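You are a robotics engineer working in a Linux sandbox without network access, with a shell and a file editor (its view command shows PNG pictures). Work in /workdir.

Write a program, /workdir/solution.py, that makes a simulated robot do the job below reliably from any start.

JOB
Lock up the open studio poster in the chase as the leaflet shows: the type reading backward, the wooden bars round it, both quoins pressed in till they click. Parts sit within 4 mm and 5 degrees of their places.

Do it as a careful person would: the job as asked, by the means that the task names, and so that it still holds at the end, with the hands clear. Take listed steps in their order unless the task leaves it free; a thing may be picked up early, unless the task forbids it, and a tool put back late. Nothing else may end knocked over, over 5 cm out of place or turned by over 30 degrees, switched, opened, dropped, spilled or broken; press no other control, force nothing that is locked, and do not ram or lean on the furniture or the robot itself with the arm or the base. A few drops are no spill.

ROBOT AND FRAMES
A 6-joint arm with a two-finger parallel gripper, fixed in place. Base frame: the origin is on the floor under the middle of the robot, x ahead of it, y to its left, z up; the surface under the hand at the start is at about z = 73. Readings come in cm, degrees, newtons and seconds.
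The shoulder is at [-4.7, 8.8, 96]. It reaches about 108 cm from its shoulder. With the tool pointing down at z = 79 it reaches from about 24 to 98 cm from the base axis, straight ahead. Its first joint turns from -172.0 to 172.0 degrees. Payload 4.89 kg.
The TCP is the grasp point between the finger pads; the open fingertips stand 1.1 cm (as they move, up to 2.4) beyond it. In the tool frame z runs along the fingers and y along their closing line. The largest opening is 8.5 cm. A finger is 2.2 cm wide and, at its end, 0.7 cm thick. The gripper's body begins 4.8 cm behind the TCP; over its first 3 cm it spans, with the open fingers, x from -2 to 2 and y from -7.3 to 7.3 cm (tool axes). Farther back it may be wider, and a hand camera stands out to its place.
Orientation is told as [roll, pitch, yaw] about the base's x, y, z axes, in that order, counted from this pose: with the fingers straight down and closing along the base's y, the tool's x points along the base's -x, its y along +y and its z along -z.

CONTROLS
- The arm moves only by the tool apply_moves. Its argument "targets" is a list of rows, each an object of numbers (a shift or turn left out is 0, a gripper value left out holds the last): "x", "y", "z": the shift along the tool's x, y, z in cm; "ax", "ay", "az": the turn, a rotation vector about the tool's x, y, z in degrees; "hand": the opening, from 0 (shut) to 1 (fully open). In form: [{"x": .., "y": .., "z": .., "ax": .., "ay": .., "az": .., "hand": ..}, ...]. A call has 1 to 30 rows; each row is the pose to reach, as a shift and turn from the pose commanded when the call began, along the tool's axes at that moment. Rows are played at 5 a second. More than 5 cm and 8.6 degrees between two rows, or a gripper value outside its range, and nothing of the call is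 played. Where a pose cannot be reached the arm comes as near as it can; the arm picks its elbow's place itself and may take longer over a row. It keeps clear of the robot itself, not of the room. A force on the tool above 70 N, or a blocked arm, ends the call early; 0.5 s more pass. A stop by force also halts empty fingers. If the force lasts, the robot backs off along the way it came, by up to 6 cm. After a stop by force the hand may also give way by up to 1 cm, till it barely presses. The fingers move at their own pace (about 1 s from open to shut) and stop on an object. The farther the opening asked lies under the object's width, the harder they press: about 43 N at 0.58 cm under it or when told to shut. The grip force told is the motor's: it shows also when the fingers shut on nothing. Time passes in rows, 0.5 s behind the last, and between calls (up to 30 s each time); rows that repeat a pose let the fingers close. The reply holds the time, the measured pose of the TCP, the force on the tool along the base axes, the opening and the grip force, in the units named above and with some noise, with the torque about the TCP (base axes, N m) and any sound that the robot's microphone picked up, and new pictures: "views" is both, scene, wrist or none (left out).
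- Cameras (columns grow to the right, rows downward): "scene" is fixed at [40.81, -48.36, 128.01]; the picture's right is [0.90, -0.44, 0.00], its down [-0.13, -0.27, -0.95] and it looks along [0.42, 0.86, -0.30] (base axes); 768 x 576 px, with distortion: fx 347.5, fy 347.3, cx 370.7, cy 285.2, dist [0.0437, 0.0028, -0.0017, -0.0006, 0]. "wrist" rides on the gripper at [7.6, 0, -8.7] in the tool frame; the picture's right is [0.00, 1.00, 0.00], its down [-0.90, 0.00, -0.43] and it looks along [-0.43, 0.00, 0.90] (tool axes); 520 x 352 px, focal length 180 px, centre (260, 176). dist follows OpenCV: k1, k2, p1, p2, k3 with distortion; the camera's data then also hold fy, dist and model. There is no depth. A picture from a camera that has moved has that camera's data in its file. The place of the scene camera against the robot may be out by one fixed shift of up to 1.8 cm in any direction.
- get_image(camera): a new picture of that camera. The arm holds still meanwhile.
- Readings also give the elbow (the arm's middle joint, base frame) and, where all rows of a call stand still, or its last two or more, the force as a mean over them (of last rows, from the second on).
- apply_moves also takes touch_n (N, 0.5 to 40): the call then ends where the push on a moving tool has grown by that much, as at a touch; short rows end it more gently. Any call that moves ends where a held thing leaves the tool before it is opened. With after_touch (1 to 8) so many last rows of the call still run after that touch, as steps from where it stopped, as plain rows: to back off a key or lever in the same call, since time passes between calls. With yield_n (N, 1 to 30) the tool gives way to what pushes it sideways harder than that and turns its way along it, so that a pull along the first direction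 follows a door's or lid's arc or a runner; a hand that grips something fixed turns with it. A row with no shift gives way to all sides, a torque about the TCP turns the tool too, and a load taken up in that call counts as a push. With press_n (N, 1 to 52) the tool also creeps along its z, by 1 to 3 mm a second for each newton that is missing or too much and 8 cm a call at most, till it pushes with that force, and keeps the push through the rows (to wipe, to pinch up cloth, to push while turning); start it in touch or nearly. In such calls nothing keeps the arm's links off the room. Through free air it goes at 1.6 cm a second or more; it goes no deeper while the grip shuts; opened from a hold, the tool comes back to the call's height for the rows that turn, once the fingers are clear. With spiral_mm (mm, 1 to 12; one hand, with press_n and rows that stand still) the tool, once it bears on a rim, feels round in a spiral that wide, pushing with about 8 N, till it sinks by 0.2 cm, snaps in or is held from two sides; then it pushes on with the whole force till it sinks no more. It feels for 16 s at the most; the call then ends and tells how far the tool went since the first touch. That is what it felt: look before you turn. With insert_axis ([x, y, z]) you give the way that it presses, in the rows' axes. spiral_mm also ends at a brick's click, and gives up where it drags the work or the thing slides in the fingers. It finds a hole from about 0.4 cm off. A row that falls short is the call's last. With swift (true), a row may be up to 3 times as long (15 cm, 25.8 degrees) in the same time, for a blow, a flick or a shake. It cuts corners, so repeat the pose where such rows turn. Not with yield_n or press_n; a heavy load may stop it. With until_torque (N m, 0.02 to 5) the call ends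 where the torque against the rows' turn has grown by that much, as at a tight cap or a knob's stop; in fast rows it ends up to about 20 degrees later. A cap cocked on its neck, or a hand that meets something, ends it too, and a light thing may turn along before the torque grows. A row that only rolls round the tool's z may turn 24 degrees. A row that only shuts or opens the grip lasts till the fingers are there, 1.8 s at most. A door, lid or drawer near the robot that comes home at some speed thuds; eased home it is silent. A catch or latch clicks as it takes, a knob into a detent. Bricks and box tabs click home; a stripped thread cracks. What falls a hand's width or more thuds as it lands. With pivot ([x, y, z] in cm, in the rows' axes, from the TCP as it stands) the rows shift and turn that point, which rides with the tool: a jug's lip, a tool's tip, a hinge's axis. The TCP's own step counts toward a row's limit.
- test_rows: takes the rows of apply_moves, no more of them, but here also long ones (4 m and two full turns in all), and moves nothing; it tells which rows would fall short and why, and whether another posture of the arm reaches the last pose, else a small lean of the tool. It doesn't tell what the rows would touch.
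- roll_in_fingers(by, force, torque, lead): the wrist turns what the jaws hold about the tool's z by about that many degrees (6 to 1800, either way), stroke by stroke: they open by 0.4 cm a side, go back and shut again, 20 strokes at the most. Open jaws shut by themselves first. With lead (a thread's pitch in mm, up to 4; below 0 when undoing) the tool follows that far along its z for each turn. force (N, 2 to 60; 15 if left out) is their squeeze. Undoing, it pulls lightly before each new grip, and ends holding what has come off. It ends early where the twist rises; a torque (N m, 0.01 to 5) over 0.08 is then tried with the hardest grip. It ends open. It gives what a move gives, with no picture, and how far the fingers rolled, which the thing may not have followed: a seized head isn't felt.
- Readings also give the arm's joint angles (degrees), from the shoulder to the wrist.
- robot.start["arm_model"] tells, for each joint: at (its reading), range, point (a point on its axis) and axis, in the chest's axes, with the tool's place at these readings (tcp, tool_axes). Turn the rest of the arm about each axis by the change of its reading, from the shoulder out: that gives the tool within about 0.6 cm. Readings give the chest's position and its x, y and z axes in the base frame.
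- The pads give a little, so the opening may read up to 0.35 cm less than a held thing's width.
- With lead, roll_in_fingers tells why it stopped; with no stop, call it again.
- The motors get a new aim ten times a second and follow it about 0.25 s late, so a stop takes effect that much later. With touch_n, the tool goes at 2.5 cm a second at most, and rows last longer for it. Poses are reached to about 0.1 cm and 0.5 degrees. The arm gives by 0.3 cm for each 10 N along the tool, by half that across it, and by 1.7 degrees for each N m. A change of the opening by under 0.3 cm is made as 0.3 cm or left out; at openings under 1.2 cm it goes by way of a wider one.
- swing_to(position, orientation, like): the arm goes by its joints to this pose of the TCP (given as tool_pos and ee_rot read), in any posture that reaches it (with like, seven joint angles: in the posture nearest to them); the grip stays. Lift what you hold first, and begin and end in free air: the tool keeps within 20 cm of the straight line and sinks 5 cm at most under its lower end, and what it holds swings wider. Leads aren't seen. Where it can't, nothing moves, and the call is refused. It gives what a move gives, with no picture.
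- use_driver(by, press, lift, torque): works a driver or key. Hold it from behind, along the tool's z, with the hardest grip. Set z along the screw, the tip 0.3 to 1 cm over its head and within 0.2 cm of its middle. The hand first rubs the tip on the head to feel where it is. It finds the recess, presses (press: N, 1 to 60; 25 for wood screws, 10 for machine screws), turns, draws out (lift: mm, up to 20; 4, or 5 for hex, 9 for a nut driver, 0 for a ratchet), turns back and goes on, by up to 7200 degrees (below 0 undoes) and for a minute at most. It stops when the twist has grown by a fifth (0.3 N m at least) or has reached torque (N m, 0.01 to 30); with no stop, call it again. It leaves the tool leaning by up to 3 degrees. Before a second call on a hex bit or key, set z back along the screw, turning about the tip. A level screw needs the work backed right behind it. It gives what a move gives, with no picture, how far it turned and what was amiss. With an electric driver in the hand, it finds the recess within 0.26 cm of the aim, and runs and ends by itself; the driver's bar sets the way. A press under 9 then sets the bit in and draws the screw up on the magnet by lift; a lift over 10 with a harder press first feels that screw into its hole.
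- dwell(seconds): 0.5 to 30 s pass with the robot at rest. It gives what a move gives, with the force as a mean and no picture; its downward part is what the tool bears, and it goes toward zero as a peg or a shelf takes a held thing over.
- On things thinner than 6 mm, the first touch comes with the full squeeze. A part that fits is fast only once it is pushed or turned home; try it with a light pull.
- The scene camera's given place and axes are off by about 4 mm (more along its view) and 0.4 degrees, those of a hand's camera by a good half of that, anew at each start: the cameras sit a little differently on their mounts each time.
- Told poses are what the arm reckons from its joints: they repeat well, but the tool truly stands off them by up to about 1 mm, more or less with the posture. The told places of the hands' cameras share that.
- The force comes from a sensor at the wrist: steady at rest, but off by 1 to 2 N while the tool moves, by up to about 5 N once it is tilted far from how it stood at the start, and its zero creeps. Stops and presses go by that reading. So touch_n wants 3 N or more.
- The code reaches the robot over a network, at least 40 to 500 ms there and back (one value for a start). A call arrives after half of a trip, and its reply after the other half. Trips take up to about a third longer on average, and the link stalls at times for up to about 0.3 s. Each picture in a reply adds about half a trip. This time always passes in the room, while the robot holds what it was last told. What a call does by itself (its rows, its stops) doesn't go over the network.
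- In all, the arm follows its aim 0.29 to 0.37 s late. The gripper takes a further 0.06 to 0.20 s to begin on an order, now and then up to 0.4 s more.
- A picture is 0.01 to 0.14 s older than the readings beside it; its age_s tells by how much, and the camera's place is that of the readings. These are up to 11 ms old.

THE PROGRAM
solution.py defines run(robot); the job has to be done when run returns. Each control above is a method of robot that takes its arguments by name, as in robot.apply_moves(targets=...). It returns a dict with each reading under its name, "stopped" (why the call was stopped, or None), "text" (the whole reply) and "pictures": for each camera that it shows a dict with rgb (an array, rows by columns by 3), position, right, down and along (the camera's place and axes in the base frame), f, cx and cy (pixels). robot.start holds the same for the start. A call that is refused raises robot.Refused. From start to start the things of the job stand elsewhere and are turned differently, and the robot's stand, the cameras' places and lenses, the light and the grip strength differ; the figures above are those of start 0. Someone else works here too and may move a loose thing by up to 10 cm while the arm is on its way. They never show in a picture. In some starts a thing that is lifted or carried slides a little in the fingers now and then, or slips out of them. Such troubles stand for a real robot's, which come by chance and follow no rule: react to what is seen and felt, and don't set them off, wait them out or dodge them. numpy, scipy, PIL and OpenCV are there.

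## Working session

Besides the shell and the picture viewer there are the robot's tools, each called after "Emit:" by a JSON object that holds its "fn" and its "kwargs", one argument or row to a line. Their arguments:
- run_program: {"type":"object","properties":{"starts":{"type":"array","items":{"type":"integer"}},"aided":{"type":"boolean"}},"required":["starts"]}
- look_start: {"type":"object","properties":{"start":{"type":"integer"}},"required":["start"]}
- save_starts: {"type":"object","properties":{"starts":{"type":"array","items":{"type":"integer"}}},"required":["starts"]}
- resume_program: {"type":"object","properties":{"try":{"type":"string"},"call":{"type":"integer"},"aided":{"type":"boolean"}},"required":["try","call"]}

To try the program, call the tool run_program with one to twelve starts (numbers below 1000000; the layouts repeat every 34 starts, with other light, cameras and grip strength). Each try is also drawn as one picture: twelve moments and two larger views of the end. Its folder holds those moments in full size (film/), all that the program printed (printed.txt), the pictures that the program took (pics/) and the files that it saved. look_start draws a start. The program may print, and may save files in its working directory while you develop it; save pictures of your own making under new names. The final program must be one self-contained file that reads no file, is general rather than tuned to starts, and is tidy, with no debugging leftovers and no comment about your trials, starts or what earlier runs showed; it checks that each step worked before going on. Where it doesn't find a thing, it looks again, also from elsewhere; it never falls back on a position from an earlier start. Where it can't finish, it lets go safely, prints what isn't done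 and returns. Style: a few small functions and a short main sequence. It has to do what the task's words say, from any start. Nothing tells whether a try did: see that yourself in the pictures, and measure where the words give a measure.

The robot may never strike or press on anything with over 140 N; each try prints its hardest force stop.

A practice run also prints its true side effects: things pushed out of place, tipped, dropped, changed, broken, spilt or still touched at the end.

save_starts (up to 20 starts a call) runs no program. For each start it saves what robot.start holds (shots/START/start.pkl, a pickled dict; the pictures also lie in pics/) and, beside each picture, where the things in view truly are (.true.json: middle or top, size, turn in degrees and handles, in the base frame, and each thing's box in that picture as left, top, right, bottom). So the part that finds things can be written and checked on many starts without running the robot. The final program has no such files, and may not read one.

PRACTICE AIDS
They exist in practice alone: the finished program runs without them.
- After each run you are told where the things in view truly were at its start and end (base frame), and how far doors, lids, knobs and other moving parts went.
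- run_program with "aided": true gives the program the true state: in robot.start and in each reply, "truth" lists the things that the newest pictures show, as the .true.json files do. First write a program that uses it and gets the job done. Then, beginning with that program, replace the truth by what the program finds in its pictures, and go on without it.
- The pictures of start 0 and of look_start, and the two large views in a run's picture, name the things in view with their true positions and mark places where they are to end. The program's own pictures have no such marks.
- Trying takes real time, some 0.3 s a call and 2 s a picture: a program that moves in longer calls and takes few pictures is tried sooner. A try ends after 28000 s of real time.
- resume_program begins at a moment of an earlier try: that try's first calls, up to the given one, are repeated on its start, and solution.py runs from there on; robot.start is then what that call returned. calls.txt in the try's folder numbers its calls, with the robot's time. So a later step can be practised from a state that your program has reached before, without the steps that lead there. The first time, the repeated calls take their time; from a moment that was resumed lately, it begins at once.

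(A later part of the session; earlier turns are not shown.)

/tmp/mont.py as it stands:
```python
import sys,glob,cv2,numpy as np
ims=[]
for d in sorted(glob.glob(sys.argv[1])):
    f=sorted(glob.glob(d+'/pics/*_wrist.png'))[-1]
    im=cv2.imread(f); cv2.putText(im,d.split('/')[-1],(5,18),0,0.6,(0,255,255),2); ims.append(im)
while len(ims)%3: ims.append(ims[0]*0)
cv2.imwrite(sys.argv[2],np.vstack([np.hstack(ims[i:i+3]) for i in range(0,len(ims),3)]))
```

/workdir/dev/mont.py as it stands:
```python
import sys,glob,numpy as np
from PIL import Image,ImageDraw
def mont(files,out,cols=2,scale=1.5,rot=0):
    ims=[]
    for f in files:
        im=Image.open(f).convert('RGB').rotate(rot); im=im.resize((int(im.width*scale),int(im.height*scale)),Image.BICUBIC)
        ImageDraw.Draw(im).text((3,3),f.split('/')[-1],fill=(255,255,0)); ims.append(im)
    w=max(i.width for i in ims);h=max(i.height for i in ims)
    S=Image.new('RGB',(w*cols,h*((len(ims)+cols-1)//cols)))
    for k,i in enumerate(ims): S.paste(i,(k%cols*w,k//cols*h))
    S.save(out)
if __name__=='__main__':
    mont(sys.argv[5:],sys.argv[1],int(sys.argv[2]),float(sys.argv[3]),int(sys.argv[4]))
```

Emit:
{"fn": "run_program", "kwargs": {
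  "starts": [32,33]
}}

```text
start 32: the program ran to its end; ended at 868 s after 382 calls; force stops 0; side effects: none; picture: runs/037_start32/film.png
truly, at the start (base frame, cm): long furniture bar middle [86.8, 36.5, 73.8], turned -130.0 degrees; star type block middle [17.9, 70.8, 74.2], turned 6.0 degrees; letter o type block middle [38.9, 45.0, 74.2], turned -34.0 degrees; letter p type block middle [52.2, 63.0, 74.2], turned -12.0 degrees; letter e type block middle [47.8, 85.8, 74.2], turned -168.0 degrees; letter n type block middle [28.0, 73.4, 74.2], turned 67.0 degrees; star type block middle [45.2, 73.3, 74.2], turned -123.0 degrees; thin reglet middle [83.3, 27.0, 73.8], turned 45.0 degrees; letter s type block middle [35.2, 64.1, 74.2], turned 4.0 degrees; letter t type block middle [57.3, 71.5, 74.2], turned 104.0 degrees; letter u type block middle [25.3, 63.8, 74.2], turned 28.0 degrees; letter d type block middle [34.3, 84.0, 74.2], turned 151.0 degrees; letter i type block middle [24.8, 54.1, 74.2], turned -16.0 degrees; letter o type block middle [33.8, 55.3, 74.2], turned 49.0 degrees; long furniture bar middle [80.3, 19.4, 73.8], turned 44.0 degrees; side stick middle [94.4, 20.4, 73.8], turned -151.0 degrees
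truly, at the end (base frame, cm): long furniture bar middle [69.2, 47.5, 74.4], turned 135.0 degrees; star type block middle [73.1, 38.7, 74.8], turned -45.0 degrees; letter o type block middle [70.5, 41.2, 74.8], turned -45.0 degrees; letter p type block middle [67.9, 43.8, 74.8], turned -45.0 degrees; letter e type block middle [65.8, 46.0, 74.8], turned -45.0 degrees; letter n type block middle [63.2, 48.6, 74.8], turned -45.0 degrees; star type block middle [60.5, 51.3, 74.8], turned 135.0 degrees; thin reglet middle [64.6, 42.8, 74.4], turned -45.0 degrees; letter s type block middle [68.5, 34.4, 74.8], turned -45.0 degrees; letter t type block middle [66.0, 36.9, 74.8], turned -45.0 degrees; letter u type block middle [63.4, 39.5, 74.8], turned -45.0 degrees; letter d type block middle [60.7, 42.3, 74.8], turned -45.0 degrees; letter i type block middle [58.6, 44.3, 74.8], turned -45.0 degrees; letter o type block middle [56.5, 46.5, 74.8], turned -45.0 degrees; long furniture bar middle [59.9, 38.1, 74.4], turned -45.0 degrees; side stick middle [56.0, 50.1, 74.4], turned 45.0 degrees
Trying again: the letter S left the fingers.
The forme is locked up.

start 33: the program ran to its end; ended at 896 s after 392 calls; force stops 0; side effects: none; picture: runs/037_start33/film.png
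truly, at the start (base frame, cm): long furniture bar middle [72.4, 36.6, 73.8], turned 57.0 degrees; star type block middle [12.7, 73.3, 74.2], turned 171.0 degrees; letter o type block middle [17.3, 80.2, 74.2], turned 19.0 degrees; letter p type block middle [40.6, 84.7, 74.2], turned 154.0 degrees; letter e type block middle [39.6, 69.4, 74.2], turned -38.0 degrees; letter n type block middle [28.3, 67.2, 74.2], turned -75.0 degrees; star type block middle [17.1, 66.4, 74.2], turned 153.0 degrees; thin reglet middle [52.2, 32.9, 73.8], turned -58.0 degrees; letter s type block middle [33.7, 47.5, 74.2], turned 59.0 degrees; letter t type block middle [26.8, 78.4, 74.2], turned -67.0 degrees; letter u type block middle [36.6, 56.4, 74.2], turned -90.0 degrees; letter d type block middle [51.7, 79.9, 74.2], turned 99.0 degrees; letter i type block middle [24.3, 56.1, 74.2], turned -168.0 degrees; letter o type block middle [48.6, 67.6, 74.2], turned 129.0 degrees; long furniture bar middle [85.5, 31.7, 73.8], turned 48.0 degrees; side stick middle [78.6, 52.5, 73.8], turned -40.0 degrees
truly, at the end (base frame, cm): long furniture bar middle [52.8, 45.2, 74.4], turned -45.0 degrees; star type block middle [66.0, 45.8, 74.8], turned 135.0 degrees; letter o type block middle [49.4, 53.5, 74.8], turned -45.0 degrees; letter p type block middle [60.8, 50.9, 74.8], turned -45.0 degrees; letter e type block middle [58.7, 53.1, 74.8], turned -45.0 degrees; letter n type block middle [56.1, 55.7, 74.8], turned 135.0 degrees; star type block middle [53.4, 58.4, 74.8], turned -45.0 degrees; thin reglet middle [57.5, 49.9, 74.4], turned -45.0 degrees; letter s type block middle [61.4, 41.5, 74.8], turned -45.0 degrees; letter t type block middle [59.0, 44.0, 74.8], turned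 -45.0 degrees; letter u type block middle [56.4, 46.6, 74.8], turned -45.0 degrees; letter d type block middle [53.6, 49.4, 74.8], turned -45.0 degrees; letter i type block middle [51.5, 51.4, 74.8], turned 135.0 degrees; letter o type block middle [63.4, 48.3, 74.8], turned -45.0 degrees; long furniture bar middle [62.2, 54.5, 74.4], turned -45.0 degrees; side stick middle [48.9, 57.1, 74.4], turned 45.0 degrees
Trying again: the fingers missed the letter I.
The forme is locked up.
```

```bash
cd /workdir && sed -n 800,1130p solution.py
```

```text
    def go(self, goal, grip=None, **options):
        """Travel to a pose, over the parts and in front of the leaflet."""
        ways = list(self.ways(self.lifted(self.arm.aim), self.lifted(goal)))
        way = next(filter(self.passes, ways), ways[-1])
        stops = [hand for hand in way if min(abs(hand - other).max() for other in (self.arm.aim, goal)) > 0.05]
        if not (all(self.arm.move(hand) for hand in stops) and self.arm.move(goal, grip, **options)):
            raise Trouble(f"the {self.held.shape.name} left the fingers" if self.held and "left the tool" in str(self.arm.reply["stopped"])
                          else "the arm was held up on its way")

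    def picture(self, hand, grip=OPEN):
        self.go(hand, grip, hold=2, views="wrist")
        view = View(self.arm, self.mount)
        if self.white is not None:
            view.white = self.white
            view.maps = colour_maps(view)
        return view

    def viewpoint(self, point, distance, yaw, pitches=(5, -5, -15, -25, -35)):
        """A pose from which the camera looks down at a point, leaning as far as it must."""
        for pitch in pitches:
            hand = pose(*point, yaw, pitch) @ pose(pitch=-8) @ pose(z=distance) @ pose(7.6, 0, -8.7, pitch=8)
            if self.room(hand, OPEN) > 1:
                return hand

    def pictures(self, aims):
        """Pictures, one after the other, for those arguments of viewpoint() that the hand can follow."""
        return (self.picture(hand) for hand in itertools.starmap(self.viewpoint, aims) if hand is not None)

    def look(self, hand):
        """Take a picture and bring the knowledge of the loose parts up to date. A nearer sight of a part counts for more."""
        view = self.picture(hand)

        def gone(part):
            uv = view.project(apply(part.T, part.shape.corners.mean(0) + np.outer([-0.3, 0, 0.3], [part.shape.size[0], 0, 0])))
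            return sample(view.maps["table"], uv[None]).max() > 0.8

        def credible(part):
            return (np.all(abs(apply(inv(self.chase), part.middle)[:2]) < TABLE_HALF)
                    and not any(thing.covers(part.middle) for thing in self.fixed + self.leaflet)
                    and not any(old.distance < part.distance - 2 and old.overlaps(part) for old in known))
        known = [part for part in self.loose if not gone(part)]
        seen = list(filter(credible, spot_parts(view, self.table)))
        self.loose = [old for old in known if not any(map(old.overlaps, seen))] + seen
        uv = view.project(plan_grid(self.chase @ pose(z=-BED), 60, 40, 0.5))
        in_sight = (sample(view.free, uv) > 0.99) & (uv[..., 1] < 250)
        self.bare[in_sight] = sample(cv2.medianBlur(view.maps["table"], 5), uv)[in_sight] > 0.5
        return view, seen

    def examine(self, shape, point, radius):
        """Look from three sides for a part of a shape that is not known yet, round a point."""
        point = np.r_[point[:2], self.table + 1]
        hands = [self.viewpoint(point, 18 + radius / 3, bearing(point) + turn, pitches)
                 for turn in range(-120, 121, 30) for pitches in ([25], [5], [-18, -30, -42])]
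        stands = [(hand, (hand @ self.mount)[:2, 3], unwound(hand)[3]) for hand in hands if hand is not None]
        yaw_now = unwound(self.arm.aim)[3]

        def merit(trio):
            _, eyes, yaws = zip(*trio)
            return np.sqrt(abs(np.linalg.det(np.diff(eyes, axis=0)))) - abs(np.diff([yaw_now, *yaws])).sum() / 60
        views = [self.picture(hand) for hand, _, _ in max(itertools.permutations(stands, 3), key=merit, default=[])]
        part = views and locate_part(views, shape, point, radius, self.fixed + self.loose + self.leaflet, self.table)
        if part:
            part.examined = True
            self.loose.append(part)

    def survey(self, turn=0):
        """Look over the whole table afresh."""
        for part in self.loose:
            part.distance = 0 if part.examined else np.inf
        for x, y in ((0, -14), (-34, -14), (-34, 4), (-38, 24), (0, 12), (36, 18), (36, 0), (36, -14)):
            for back in (0, 6, 12):
                hand = self.viewpoint(apply(self.chase, [x, y - back, 0]), 27, unpose(self.chase)[3] + 90 - x / 3 + turn)
                if hand is not None:
                    self.look(hand)
                    break


def measure_chase(bench, chase):
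    """Feel the height of the chase's bed and calibrate the camera on its outline. Tells whether that worked."""
    bench.go(chase @ pose(z=4, yaw=90), 0)
    if not bench.arm.feel(chase @ pose(z=1, yaw=90)):
        return False
    chase[2, 3] = bench.arm.hand[2, 3] - tip_length(0)
    views = list(bench.pictures((apply(chase, [x, y, 0]), distance, unpose(chase)[3] + turn, [pitch]) for turn, pitch, x, y, distance in (
        (-35, 0, -3, 0, 20), (25, 15, 0, 0, 17), (60, 5, 13, -6, 19), (70, 5, -13, 0, 19),
        (110, 5, 13, 0, 19), (120, 5, -13, -6, 19), (160, -10, 0, 0, 20), (215, 15, 3, 0, 17))))
    share, chase, mount = fit_chase(views, chase) if len(views) > 4 else (0, None, None)
    if share > 0.45:
        bench.chase, bench.table, bench.mount, bench.fixed = chase, chase[2, 3] - BED, mount, [Part(CHASE, chase)]
        bench.white = np.median(hues(sample(views[1].rgb, views[1].project(plan_grid(chase, 6, 4, 1)))), axis=(0, 1))
    return share > 0.45


def find_chase(bench):
    heading = table_bearing(bench.arm.reply["pictures"]["scene"])
    for view in bench.pictures((apply(pose(*BASE_AXIS, TABLE_Z, heading + turn), [distance, 0, 0]), 36, heading + turn)
                               for turn, distance in ((0, 60), (-15, 60), (15, 60), (0, 50), (-40, 55), (40, 55))):
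        chase, score = spot_chase(view)
        share, chase, _ = fit_chase([view], chase)
        if score > 0.5 and share > 0.3 and measure_chase(bench, chase):
            return
    raise Trouble("the chase was not found")


def find_leaflet(bench):
    for view in bench.pictures((apply(bench.chase, [x, y, 0]), 30, unpose(bench.chase)[3] + 90, [-8])
                               for x, y in ((0, 12), (-8, 12), (8, 12), (0, 4))):
        foot, score = spot_leaflet(view, view.maps, bench.chase)
        if score > 0.6:
            bench.leaflet = [Part(LEAFLET, foot @ pose(roll=-LEAFLET_LEAN))]
            return
    raise Trouble("the leaflet was not found")


# ---------------------------------------------------------------- taking and putting down

PUSH_HEIGHT = WALL_TOP + 0.11


class Grasp:
    """A way to take a part: the hand's pose, the width held, the opening to come with, and what it is good for."""

    def __init__(self, hand, width, purpose, cost=0.0, way=()):
        self.hand, self.width, self.purpose, self.cost, self.way = hand, width, purpose, cost, way
        self.opening = width + 1.2

    def backed(self, distance):
        return self.hand @ pose(z=distance)


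def fingers_at(T, width):
    """The hand's pose that has the middle of its fingertips at T."""
    return T @ pose(z=tip_length(width))


def side_frames(part):
    """Frames in the middle of a part's lowest face, one toward each side, each with the part's size along its axes."""
    axes, frame = part.T[:3, :3].T, np.eye(4)
    k = abs(axes[:, 2]).argmax()
    up = axes[k] * np.sign(axes[k, 2])
    frame[:3, :3] = np.c_[axes[k - 1], np.cross(up, axes[k - 1]), up]
    for turned in (frame @ pose(yaw=turn) for turn in (0, 90, 180, 270)):
        local = apply(inv(turned), part.corners)
        if np.ptp(local[:, 1]) < 7:
            yield turned @ pose(*(local.min(0) + local.max(0))[:2] / 2, local[:, 2].min()), np.ptp(local, axis=0)


def fitting_grasps(part, purpose):
    """The grips in which an upright part can go straight into the chase."""
    shape = part.shape
    if shape is QUOIN:
        width, tip = 3.6, pose(z=1.68, yaw=90)
    elif shape is STICK:
        width, tip = 1.6, pose(x=1.46, z=1.0)
    else:
        width, tip = shape.size[1], pose(z=1.2 if shape.letter else 0.6 if shape is REGLET else 1.0)
    return [Grasp(fingers_at(part.T @ pose(yaw=turn) @ tip, width), width, purpose) for turn in (0, 180) if part.T[2, 2] > 0.7]


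def righting_grasps(part):
    """The grips in which tilting the hand rolls a part over by a quarter turn, toward standing upright."""
    return [Grasp(fingers_at(frame @ pose(length / 2 - 1.17, 0, height / 2 - 0.18, pitch=-25), width), width, "right")
            for frame, (length, width, height) in side_frames(part) if -frame[:3, 0] @ part.T[:3, 2] > part.T[2, 2] + 0.5]


def rolling_grasps(part):
    """The ways in which the fingertips press on the upper rim of a bar that lies on its side, and follow it round."""
    grasps = []
    for (frame, (length, width, height)), yaw in itertools.product(side_frames(part), (90, -90)):
        rims = [apply(pose(y=width / 2, roll=-angle), [0, -height / 3, height - 0.18]) for angle in (0, 22, 44, 66)]
        way = [fingers_at(frame @ pose(0, y + PAD, z, yaw), OPEN) for _, y, z in rims]
        if length > 10 and part.T[2, 2] < 0.7:
            grasps.append(Grasp(way[-1], OPEN - 1.4, "roll", way=way))
    return grasps


def fetching_grasps(part):
    """Grips, also leaning and shallow ones, that do to carry a part to a handier spot."""
    grasps = []
    for frame, (length, width, height) in side_frames(part):
        slides = np.linspace(-1, 1, 7) * (length / 2 - 0.3) if length > 10 else [0]
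        for slide, pitch, roll in itertools.product(slides, range(-30, 51, 10), (0, -12, 12)):
            lowest = 0.4 + PAD * np.sin(np.radians(abs(pitch))) + width * abs(roll) / 90
            for z in np.arange(lowest, max(lowest + 0.1, height - 0.25 - RELIEF * bool(part.shape.letter)), 0.44):
                tip = pose(slide - 0.4 * np.sin(np.radians(pitch)), 0, z, 0, pitch, roll)
                cost = 10 + abs(pitch) / 10 + abs(slide) + abs(roll) / 2 + 3 * (z - lowest)
                grasps.append(Grasp(fingers_at(frame @ tip, width), width, "fetch", cost))
    return grasps


def plan_grasp(bench, part, fetch=True, but=None):
    """The best grip for which there is reach and room, or None. `but` is the known part that this one stands for."""
    but = but or part
    if part.lies_on(bench.table):
        grasps = fitting_grasps(part, "fit") + righting_grasps(part) + rolling_grasps(part)
    else:
        grasps = fitting_grasps(part, "fetch")
    grasps += fetching_grasps(part) if fetch else []
    for grasp in grasps:
        grasp.cost += abs(wrap(unpose(grasp.hand)[3] - bearing(part.middle))) / 200
        grasp.cost += min(3, np.linalg.norm(grasp.backed(7) - bench.arm.aim)) / 15
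        grasp.cost += 20 * sum(np.linalg.norm(grasp.hand[:3, 3] - point) < 0.4 for point in bench.thwarted)
    for grasp in sorted(grasps, key=lambda grasp: grasp.cost):
        if reachable(grasp.hand) and reachable(bench.lifted(grasp.hand)) and bench.room(grasp.backed(7), OPEN, but) > 0.3:
            for grasp.opening, needed in ((grasp.width + 1.4, 0.3), (grasp.width + 0.6, 0.06)):
                if all(bench.room(grasp.backed(d), grasp.opening, but) > needed for d in (0, 1.5, 3)):
                    return grasp


def draw(bench, part, motion):
    """Press on a part with the fingertips and slide it on what it lies on. Returns the height at which they end."""
    arm, hands = bench.arm, []
    for (frame, (length, _, _)), y in itertools.product(side_frames(part), (0, -0.5, 0.5)):
        top, opening = pose(*part.middle[:2], part.corners[:, 2].max(), unpose(frame)[3]), np.clip(length - 2, 0, 7)
        hand = fingers_at(top @ pose(y=y, yaw=90), opening)
        hands.append((min(0.3, bench.room(hand, opening, part), bench.room(motion @ hand, opening, part)), -abs(y), opening, hand))
    *_, opening, hand = max(hands, key=lambda choice: choice[:3])
    bench.loose.remove(part)
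    bench.go(raised(hand, 2.2), opening, hold=3)
    if arm.feel(raised(hand, -1.1)) and arm.move(raised(arm.hand, -0.3), hold=2):
        arm.move(motion @ arm.aim, step=0.15, hold=2)
    return arm.hand[2, 3] - tip_length(opening)


def draw_clear(bench, shape):
    """Slide a part of this shape that lies too close to others to the nearest spot where it can be gripped."""
    core = lattice(shape.boxes[0] + [[0.3], [-0.3]], 0.5)
    for part, distance, turn in itertools.product([part for part in bench.loose if part.shape is shape], (1.7, 3, 5), range(0, 360, 30)):
        heading = np.radians(unpose(part.T)[3] + turn)
        way = [pose(d * np.cos(heading), d * np.sin(heading)) for d in np.linspace(0.5, distance, 6)]
        others = [other for other in bench.loose + bench.fixed + bench.leaflet if other is not part]
        clear = all(gap(apply(step @ part.T, core), others) > 0.1 for step in way)
        if clear and plan_grasp(bench, Part(shape, way[-1] @ part.T), but=part):
            draw(bench, part, way[-1])
            return bench.examine(shape, part.middle, 10)


def confirm(bench, part, grasp):
    """Hover over a part and look. Returns it as it now shows with a fresh grasp, if that is much the same as before."""
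    must_read = part.shape.letter and grasp.purpose == "fit"
    bench.loose.remove(part)
    view, seen = (bench.picture(grasp.backed(7)), []) if part.examined and not must_read else bench.look(grasp.backed(7))
    if not must_read and not any(map(part.overlaps, seen)) and fit_lying([view], part) > 0.4:
        seen = [part]
        bench.loose.append(part)
    elif part.examined and not any(other.shape is part.shape for other in seen):
        bench.examine(part.shape, part.middle, 11)
    for found in (found for found in seen if found.shape is part.shape):
        fresh = plan_grasp(bench, found)
        if fresh and abs(fresh.hand - grasp.hand)[:3, 3].max() < 1.5 and abs(fresh.hand - grasp.hand)[:3, :3].max() < 0.2:
            return found, fresh


def approach(bench, shape):
    """Get the hand over a part of this shape, first of all one that has fallen. Returns the part and its grasp."""
    def effort(plan):
        part, grasp = plan
        return grasp.cost + np.linalg.norm(part.middle - bench.arm.aim[:3, 3]) / 10 + 100 * part.lies_on(bench.table) - 40 * part.examined
    searches = [lambda: bench.survey(25), lambda: draw_clear(bench, shape), lambda: bench.examine(shape, bench.chase[:3, 3], 17),
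                lambda: bench.survey(-25), bench.survey]
    for _ in range(14):
        plans = [(part, plan_grasp(bench, part)) for part in bench.loose if part.shape is shape]
        part, grasp = min((plan for plan in plans if plan[1]), key=effort, default=(None, None))
        if part is None and not searches:
            break
        if part is None:
            searches.pop(0)()
        elif not part.examined and (shape is QUOIN or part.T[2, 2] < 0.7):
            bench.loose.remove(part)
            bench.examine(shape, part.middle, 10)
        elif confirmed := confirm(bench, part, grasp):
            return confirmed
    raise Trouble(f"no {shape.name} was found within reach")


def grab(bench, part, grasp):
    """Close the fingers on a part and lift it."""
    arm = bench.arm
    bench.loose.remove(part)
    bench.thwarted.append(grasp.hand[:3, 3])
    if not (arm.move(grasp.backed(2.6), grasp.opening, hold=3) and arm.move(grasp.hand, step=0.4, hold=1, touch_n=6)):
        arm.move(grasp.backed(3))
        raise Trouble(f"the fingers met something on their way to the {part.shape.name}")
    arm.set_grip(grasp.width - 0.7)
    if not -0.36 < arm.opening - grasp.width < 0.2:
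        arm.set_grip(grasp.opening)
        raise Trouble(f"the fingers missed the {part.shape.name}")
    bench.held, bench.width, bench.thwarted = Part(part.shape, inv(grasp.hand) @ part.T), grasp.width, []
    if not arm.move(bench.lifted(grasp.hand), step=1.5):
        raise Trouble(f"the {part.shape.name} did not come up")


def check_hold(bench, hand):
    """Carry the held part to a pose and see there how it sits in the fingers: as it was taken, or slid down them."""
    held, view = bench.held, bench.picture(hand, None)

    def fit(axis, start):
        part = Part(held.shape, None)
        share = fit_part([view], part, lambda v: view.hand @ pose(y=v[1], yaw=v[2], **{axis: start + v[0]}) @ held.T,
                         [0.5, 0.03, 0.2], (7, 4, 2, 2), imaging=contrast)
        return share, inv(view.hand) @ part.T @ inv(held.T)
    share, shift = fit("x", 0)
    slid_share, slide = max(fit("z", 0), fit("z", -0.6), key=lambda result: result[0])
    if not bench.holding:
        raise Trouble(f"the {held.shape.name} is no longer in the fingers")
    if slid_share > max(0.4, share - 0.03) and -0.9 < slide[2, 3] < -0.2:
        held.T = slide @ held.T
    elif share > 0.4 and abs(shift[0, 3]) < 0.22:
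        held.T = pose(*unpose(shift) / 2) @ held.T
    else:
        raise Trouble(f"the {held.shape.name} has shifted in the fingers")


def release(bench):
    """Open the fingers a little and rise."""
    arm = bench.arm
    arm.set_grip(bench.width + 0.5)
    bench.held = None
    arm.move(arm.aim @ pose(z=2.5), step=1)


def free_spots(bench, shape):
    """Points on the table with bare table all round, the handiest first."""
    grid = plan_grid(bench.chase @ pose(z=-BED), 60, 40, 0.5)
    room = cv2.distanceTransform(bench.bare, cv2.DIST_L2, 3) / 2
    handy = (abs(np.linalg.norm(grid[..., :2] - BASE_AXIS, axis=2) - 63) < 17) & (room > 3)
    handy[1::2], handy[:, 1::2] = False, False
    cost = np.linalg.norm(grid[handy] - bench.arm.aim[:3, 3], axis=1) - 8 * np.minimum(room[handy], shape.size[0] / 2 + 4)
    return grid[handy][np.argsort(cost)][::3]
```

```bash
cd /workdir && sed -n 1130,1453p solution.py
```

```text
def on_bare_table(bench, part):
    cells = apply(inv(bench.chase), apply(part.T, lattice(part.shape.boxes[0] + [[-1, -1, 0], [1, 1, 0]], 1)))[:, :2]
    return sample(bench.bare, ((cells + [60, 40]) * 2)[None]).min() > 0


def set_aside(bench, righting):
    """Put the held part on the table, stood up if asked, where the grip that it needs next has room."""
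    arm, held = bench.arm, bench.held
    attitude = unpose(arm.aim @ pose(pitch=90 * righting) @ held.T)[4:]
    lying = resting(held.shape, *90 * np.round(attitude[::-1] / 90))
    for spot, turn in itertools.product(free_spots(bench, held.shape)[:80], range(0, 360, 30)):
        part = Part(held.shape, pose(*spot, unpose(bench.chase)[3] + turn) @ lying)
        hand = part.T @ inv(held.T)
        hand = hand @ pose(z=-tip_length(bench.width)) @ pose(pitch=-max(0, unpose(hand)[4] - 60)) @ pose(z=tip_length(bench.width))
        hand = raised(hand, bench.table + 0.12 - bench.body(hand, bench.width)[:, 2].min())
        if (abs(wrap(unpose(hand)[3] - bearing(spot))) < 130 and on_bare_table(bench, part)
                and min(bench.room(hand, bench.width + 1), bench.room(bench.lifted(hand), OPEN)) > 0.6 and plan_grasp(bench, part, False)):
            break
    else:
        raise Trouble(f"there is no room to put the {held.shape.name} down")
    bench.go(bench.lifted(hand))
    arm.move(raised(hand, 1), step=1.5)
    arm.feel(hand, step=0.25)
    release(bench)
    bench.loose.append(part)


def roll_over(bench, part, grasp):
    """Roll a bar off its side with the fingertips, and see how it lies then."""
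    bench.loose.remove(part)
    bench.go(raised(grasp.way[0], 2), OPEN, hold=2)
    if bench.arm.feel(raised(grasp.way[0], -0.4)):
        for hand in grasp.way:
            bench.arm.move(hand, step=0.2, hold=1)
    bench.examine(part.shape, part.middle, 6)


def recover(bench, shape):
    """After a mishap with a part, put it down and tidy the forme if it is still held, or else see where it now lies."""
    arm = bench.arm
    arm.move(arm.aim, hold=2)
    if bench.holding:
        set_aside(bench, False)
        realign(bench, bench.fixed)
    else:
        bench.held, point = None, apply(arm.aim, [0, 0, -3])
        arm.move(raised(bench.lifted(arm.aim), 2))
        bench.examine(shape, point, 12)


def take(bench, shape):
    """Get a part into the hand, in the grip that puts it into the chase."""
    for _ in range(6):
        part, grasp = approach(bench, shape)
        if grasp.purpose == "roll":
            roll_over(bench, part, grasp)
            continue
        grab(bench, part, grasp)
        if grasp.purpose == "fit":
            return
        set_aside(bench, grasp.purpose == "right")
    raise Trouble(f"the {shape.name} could not be brought into a fitting grip")


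def lower(bench, hand):
    """Lower the held part toward a pose of the hand, as far as the fingers have room, trying beside it if it meets an edge."""
    arm = bench.arm
    drop = next((h for h in np.arange(0.03, 2, 0.03) if bench.room(raised(hand, h), bench.width + 0.5) > 0.08), 2)
    arm.move(raised(hand, 2.4 + drop / 2), hold=1)
    for x, y in ((0, 0), (0, -0.1), (0, 0.1), (0.07, -0.05), (-0.07, 0.05), (-0.07, -0.05), (0.07, 0.05), (0, -0.2), (0, 0.2)):
        nudged = bench.shifted(hand, x, y)
        if x or y:
            arm.move(raised(nudged, arm.hand[2, 3] - hand[2, 3] + 0.5), hold=1)
        blocked = arm.feel(raised(nudged, drop)) and arm.hand[2, 3] - hand[2, 3] > max(0.7, drop + 0.1)
        if not bench.holding:
            break
        if not blocked:
            return
    raise Trouble(f"the {bench.held.shape.name} does not go into its place")


def lay(bench, place):
    """Put the held part into its place in the chase. A side stick goes in end first and is slid up to the wall."""
    shape = bench.held.shape
    places = [place @ pose(yaw=turn) for turn in ((0, 180) if shape.symmetric else (0,))]
    target = min(places, key=lambda T: abs(wrap(unpose(T @ inv(bench.held.T))[3] - unpose(bench.chase)[3] - 80)))
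    check_hold(bench, raised(target @ inv(bench.held.T), 3.4))
    lower(bench, target @ inv(bench.held.T) @ (pose(x=0.2, pitch=-4.5) if shape is STICK else pose()))
    if shape is STICK:
        bench.arm.feel(bench.shifted(bench.arm.aim, 0, -0.75), force=5, step=0.1)
    release(bench)


def pushing_hand(bench, x, y, heading, opening, height=PUSH_HEIGHT):
    """The pose in which the narrow sides of the fingers have come along a heading up to a point in the chase."""
    return fingers_at(bench.chase @ pose(x, y, height, heading) @ pose(x=-PAD), opening)


def push(bench, x, y, heading, opening, travel=1.1, height=PUSH_HEIGHT):
    """Push along a heading in the chase, so far and up to the point (x, y). Tells whether the fingers had room to begin."""
    end = pushing_hand(bench, x, y, heading, opening, height)
    start, arm = end @ pose(x=-travel), bench.arm
    bench.go(raised(start, 2.9 - height), opening, hold=2)
    if arm.feel(start, step=0.4):
        return False
    arm.feel(end, force=9, step=0.2)
    arm.move(arm.aim @ pose(x=-0.4), hold=1)
    return True


def realign(bench, parts):
    """Push parts that are set back to where they should stand, from each open side."""
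    for part in (part for part in parts if part.shape not in (CHASE, STICK, QUOIN)):
        (x, y), (length, width, _) = (inv(bench.chase) @ part.T)[:2, 3], part.shape.size
        for *side, span in ((x, y - width / 2, 90, length), (x - length / 2, y, 0, width), (x + length / 2, y, 180, width)):
            opening = np.clip(span - 2, 0, OPEN)
            end = pushing_hand(bench, *side, opening)
            for travel in (4.5, 3, 1.8):
                clear = all(bench.room(end @ pose(x=-back), opening) > 0.05 for back in np.linspace(0.3, travel, 5))
                if clear and push(bench, *side, opening, travel):
                    break


def tap(bench, part, x, y):
    """Touch the top of a part with the shut fingers. Returns how much higher it stands than it should."""
    top = apply(part.T, [x, y, part.shape.corners[:, 2].max()])
    top = fingers_at(pose(*top, unpose(bench.arm.aim)[3]), 0)
    bench.go(raised(top, 2.2), 0, hold=3)
    bench.arm.feel(raised(top, -0.7))
    return bench.arm.hand[2, 3] - top[2, 3]


# ---------------------------------------------------------------- the job

LINE = 20.8  # length of a line of type
SHIFT = 0.2  # the forme is built this far to the right, which leaves room for the first side stick
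PLAY, LEAD = 0.12, 0.18  # gaps left beside and ahead of a part as it is laid, closed up afterwards
TOP_BAR_Y, UPPER_Y, REGLET_Y, LOWER_Y, BOTTOM_BAR_Y = HALF_Y - np.array([1.0, 4.5, 7.6, 10.7, 14.2])
PUSH_UP = (0, BOTTOM_BAR_Y - 1 + 0.15, 90, OPEN)


def sighting(view, part):
    """A part as a picture shows it near its place, and the share of its outline that was found there."""
    seen = Part(part.shape, part.T)
    share = fit_lying([view], seen, wanted=part.shape.signs < 0 if part.shape.letter else True)
    return seen, share


def seen_seated(bench, part):
    """Look at a part just laid, and push it back if it stands out into the room of a later one."""
    seen, share = sighting(bench.picture(raised(bench.arm.aim, 3), OPEN), part)
    seated = share > 0.4 and seen.is_at(part.T, 0.35)
    if seated and np.linalg.norm(seen.corners - part.corners, axis=1).max() > 0.2:
        realign(bench, [part])
    return seated


def felt_seated(bench, stick):
    outward = np.sign(apply(inv(stick.T), bench.chase[:3, 3])[1]) * -0.45
    return abs(tap(bench, stick, 1.46, outward)) < 0.3


def pressed_home(bench, quoin):
    """Press a quoin down till it clicks."""
    arm = bench.arm
    if not -0.2 < tap(bench, quoin, 0, 0) < 0.45:
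        return False
    floor = arm.aim[2, 3] - 2.5
    while not arm.reply.get("heard") and arm.reply["force"][2] < 52 and arm.aim[2, 3] > floor:
        arm.move(raised(arm.aim, -0.25), hold=2)
    clicked = bool(arm.reply.get("heard"))
    arm.move(raised(arm.hand, 2))
    return clicked


def bring(bench, part):
    """Lay a part in its place. One that lies there already is left, and one that lies close by without room for a grip is drawn there."""
    near = next((other for other in bench.loose if other.shape is part.shape and other.is_at(part.T, 4, 20)), None)
    if near and near.is_at(part.T, 0.35):
        bench.loose.remove(near)
    elif near and not plan_grasp(bench, near):
        motion = pose(*part.middle[:2], 0, wrap(unpose(inv(near.T) @ part.T)[3], 180)) @ pose(*-near.middle[:2])
        if draw(bench, near, motion) > part.corners[:, 2].max() + 0.25:
            raise Trouble(f"the {part.shape.name} does not lie flat")
    else:
        take(bench, part.shape)
        return lay(bench, part.T)
    bench.go(bench.lifted(fitting_grasps(part, "fit")[0].hand), OPEN)


def put_in(bench, shape, x, y, yaw=0, seated=seen_seated):
    """Bring a part of this shape to a place in the chase, taking it up again till it sits there."""
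    part = Part(shape, bench.chase @ pose(x, y, 0, yaw))
    for _ in range(6):
        try:
            bring(bench, part)
            if seated(bench, part):
                bench.fixed.append(part)
                return part
            print(f"Trying again: the {shape.name} does not sit in its place.")
            bench.examine(shape, part.middle, 6)
        except Trouble as trouble:
            print(f"Trying again: {trouble}.")
            recover(bench, shape)
    raise Trouble(f"the {shape.name} could not be put in")


def type_in_place(bench):
    """Look whether every block that is set stands where it should, from a second side if need be."""
    doubtful = [part for part in bench.fixed if part.shape.letter]
    for view in bench.pictures((apply(bench.chase, [0, -1.5, 0]), 20, unpose(bench.chase)[3] + turn) for turn in (90, 20, 160)):
        for part in list(doubtful):
            seen, share = sighting(view, part)
            if share > 0.4 and seen.is_at(part.T, 0.35):
                doubtful.remove(part)
            elif share > 0.85:
                return False
        if not doubtful:
            return True
    return False


def close_up(bench, *pushes):
    """Push the parts together till the type shows where it should then be."""
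    for _ in range(3):
        for arguments in pushes:
            push(bench, *arguments)
        if type_in_place(bench):
            return
        realign(bench, bench.fixed)
    raise Trouble("the type does not close up")


def shift(bench, parts, x, y):
    for part in parts:
        part.T = bench.shifted(part.T, x, y)


def set_top_bar(bench):
    put_in(bench, BAR, SHIFT, TOP_BAR_Y - PLAY)


def set_line(bench, shapes, y):
    """Lay the blocks with room between them for the fingers' width, then push them together from both ends."""
    widths = np.array([shape.size[0] for shape in shapes])
    places = SHIFT + np.cumsum(widths) - (widths + LINE) / 2
    slack = np.cumsum(np.maximum(PLAY, PLAY + PAD + 0.1 - widths / 2))
    slack -= (slack[0] + slack[-1]) / 2
    parts = [put_in(bench, shape, x, y) for shape, x in zip(shapes, places + slack)]
    for part, x in zip(parts, slack):
        shift(bench, [part], -x, 0)
    close_up(bench, *[(SHIFT + side * LINE / 2, y, heading, 1.5) for side, heading in ((-1, 0), (1, 180))])
    return parts


def set_upper_line(bench):
    set_line(bench, UPPER_LINE, UPPER_Y - PLAY - LEAD)


def set_reglet(bench):
    reglet = put_in(bench, REGLET, SHIFT, REGLET_Y - 2)
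    shift(bench, [reglet], 0, 2)
    shift(bench, bench.fixed[1:-1], 0, PLAY)
    shift(bench, bench.fixed[2:-1], 0, LEAD)
    close_up(bench, (0, REGLET_Y - 0.6 + 0.05, 90, OPEN, 2.8, 0.25))


def set_lower_line(bench):
    set_line(bench, LOWER_LINE, LOWER_Y - LEAD)


def set_bottom_bar(bench):
    bar = put_in(bench, BAR, SHIFT, BOTTOM_BAR_Y - 0.33)
    shift(bench, [bar], 0, 0.33)
    shift(bench, bench.fixed[-7:-1], 0, LEAD)
    close_up(bench, PUSH_UP)


def set_sticks(bench):
    put_in(bench, STICK, -(HALF_X + LINE / 2 - SHIFT) / 2, 0, 90, felt_seated)
    shift(bench, bench.fixed[1:-1], 1.6 + LINE / 2 - HALF_X - SHIFT, 0)
    close_up(bench, *[(1.6 + LINE - HALF_X - 0.05, y, 180, 4.4) for y in (UPPER_Y, LOWER_Y)], PUSH_UP)
    put_in(bench, STICK, HALF_X - 0.95, 0, 90, felt_seated)
    close_up(bench, PUSH_UP)


def set_quoins(bench):
    for x in (-6, 6):
        put_in(bench, QUOIN, x, (BOTTOM_BAR_Y - 1 - HALF_Y) / 2, 0, pressed_home)


def check_forme(bench):
    if not type_in_place(bench):
        raise Trouble("the type has shifted")


def let_go(bench):
    """Put down what the hand holds and raise the hand clear."""
    arm = bench.arm
    if bench.holding:
        try:
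            set_aside(bench, False)
        except Trouble:
            arm.feel(raised(arm.aim, -8), step=0.4)
            release(bench)
    arm.move(raised(arm.aim, 6))


STEPS = [find_chase, find_leaflet, Bench.survey, set_top_bar, set_upper_line, set_reglet, set_lower_line, set_bottom_bar, set_sticks,
         set_quoins, check_forme]


def run(robot):
    bench = Bench(robot)
    for step in STEPS:
        try:
            step(bench)
        except Exception as trouble:
            print(f"Stopped: {trouble}. Not done:", ", ".join(left.__name__.replace("_", " ") for left in STEPS[STEPS.index(step):]))
            let_go(bench)
            return
    print("The forme is locked up.")
```

```bash
cd /workdir && python3 /tmp/mont.py 'runs/037_start*' /tmp/m037.png; for d in runs/036_start* runs/037_start*; do echo "$d clicks: $(grep -ci 'click' $d/calls.txt) thuds: $(grep -ci 'thud' $d/calls.txt)"; done; tail -15 runs/037_start32/calls.txt | cut -c1-260; md5sum solution.py runs/037_start33/solution.py
```

```text
runs/036_start20 clicks: 0 thuds: 0
runs/036_start21 clicks: 0 thuds: 0
runs/036_start22 clicks: 0 thuds: 0
runs/036_start23 clicks: 0 thuds: 0
runs/036_start24 clicks: 0 thuds: 0
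runs/036_start25 clicks: 0 thuds: 0
runs/036_start26 clicks: 0 thuds: 0
runs/036_start27 clicks: 0 thuds: 0
runs/036_start28 clicks: 0 thuds: 0
runs/036_start29 clicks: 0 thuds: 0
runs/036_start30 clicks: 0 thuds: 0
runs/036_start31 clicks: 0 thuds: 0
runs/037_start32 clicks: 0 thuds: 0
runs/037_start33 clicks: 0 thuds: 0
368 840.2 s apply_moves
369 842.7 s apply_moves
370 844.0 s apply_moves
371 846.5 s apply_moves
372 847.8 s apply_moves
373 852.0 s apply_moves
374 853.6 s apply_moves
375 854.9 s apply_moves
376 856.5 s apply_moves
377 860.4 s apply_moves
378 861.8 s apply_moves
379 863.1 s apply_moves
380 864.5 s apply_moves
381 865.5 s apply_moves
382 867.5 s apply_moves
12fd515f250c21198476d1e84e3d5bb7  solution.py
12fd515f250c21198476d1e84e3d5bb7  runs/037_start33/solution.py
```

View /tmp/m037.png

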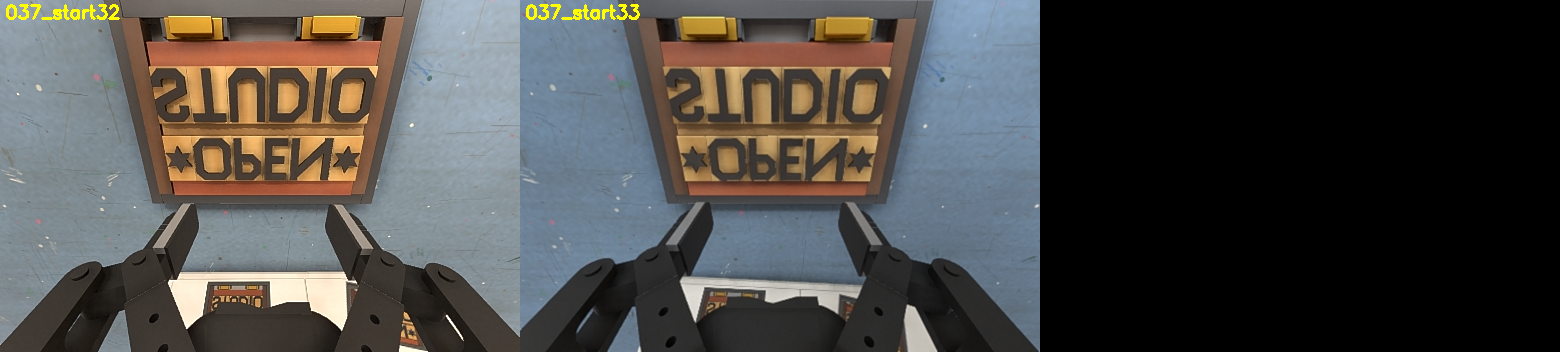

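View /workdir/runs/037_start32/film.png

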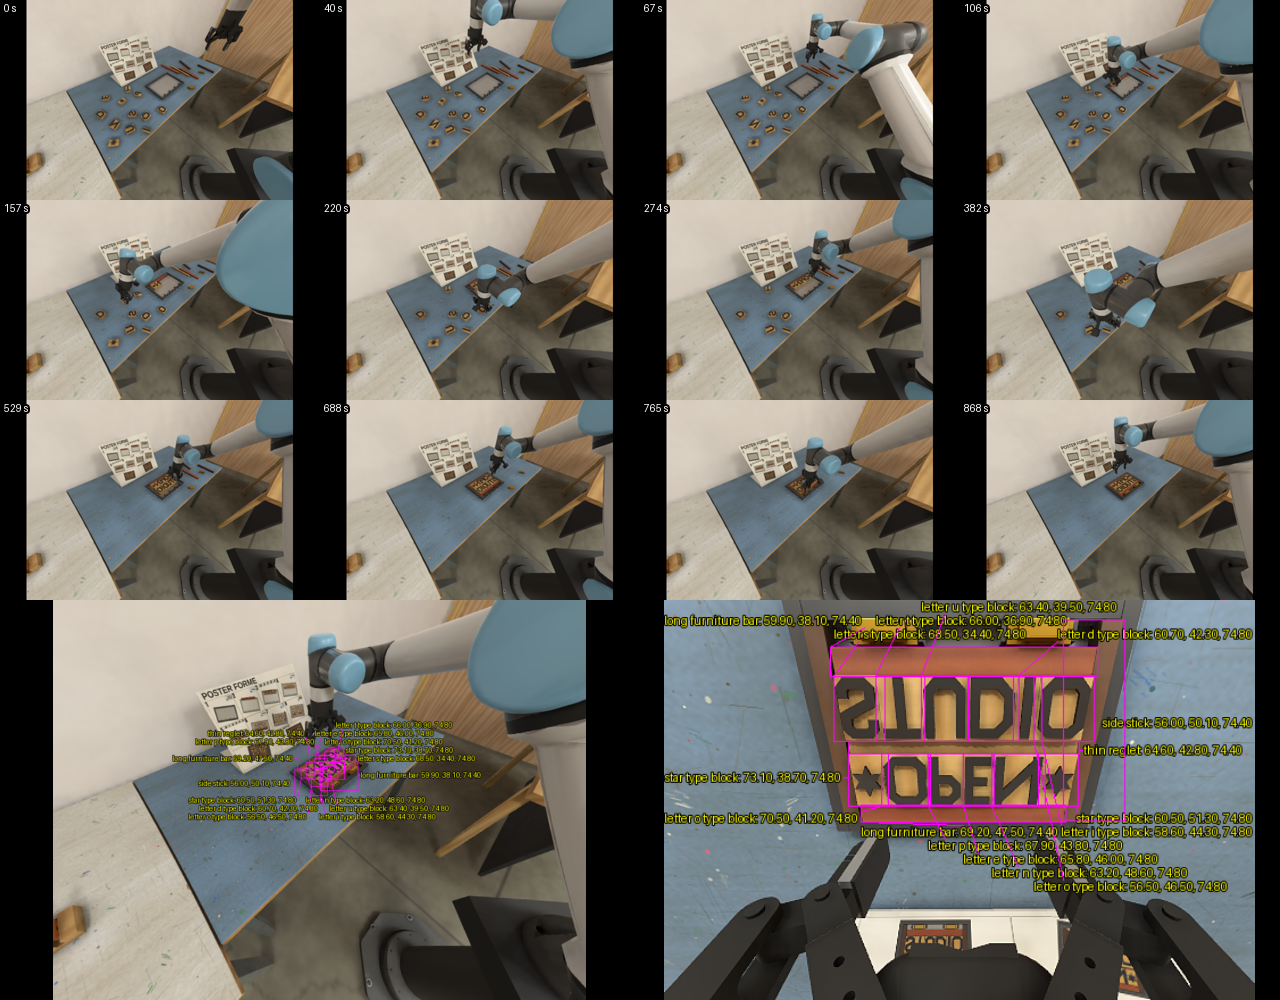

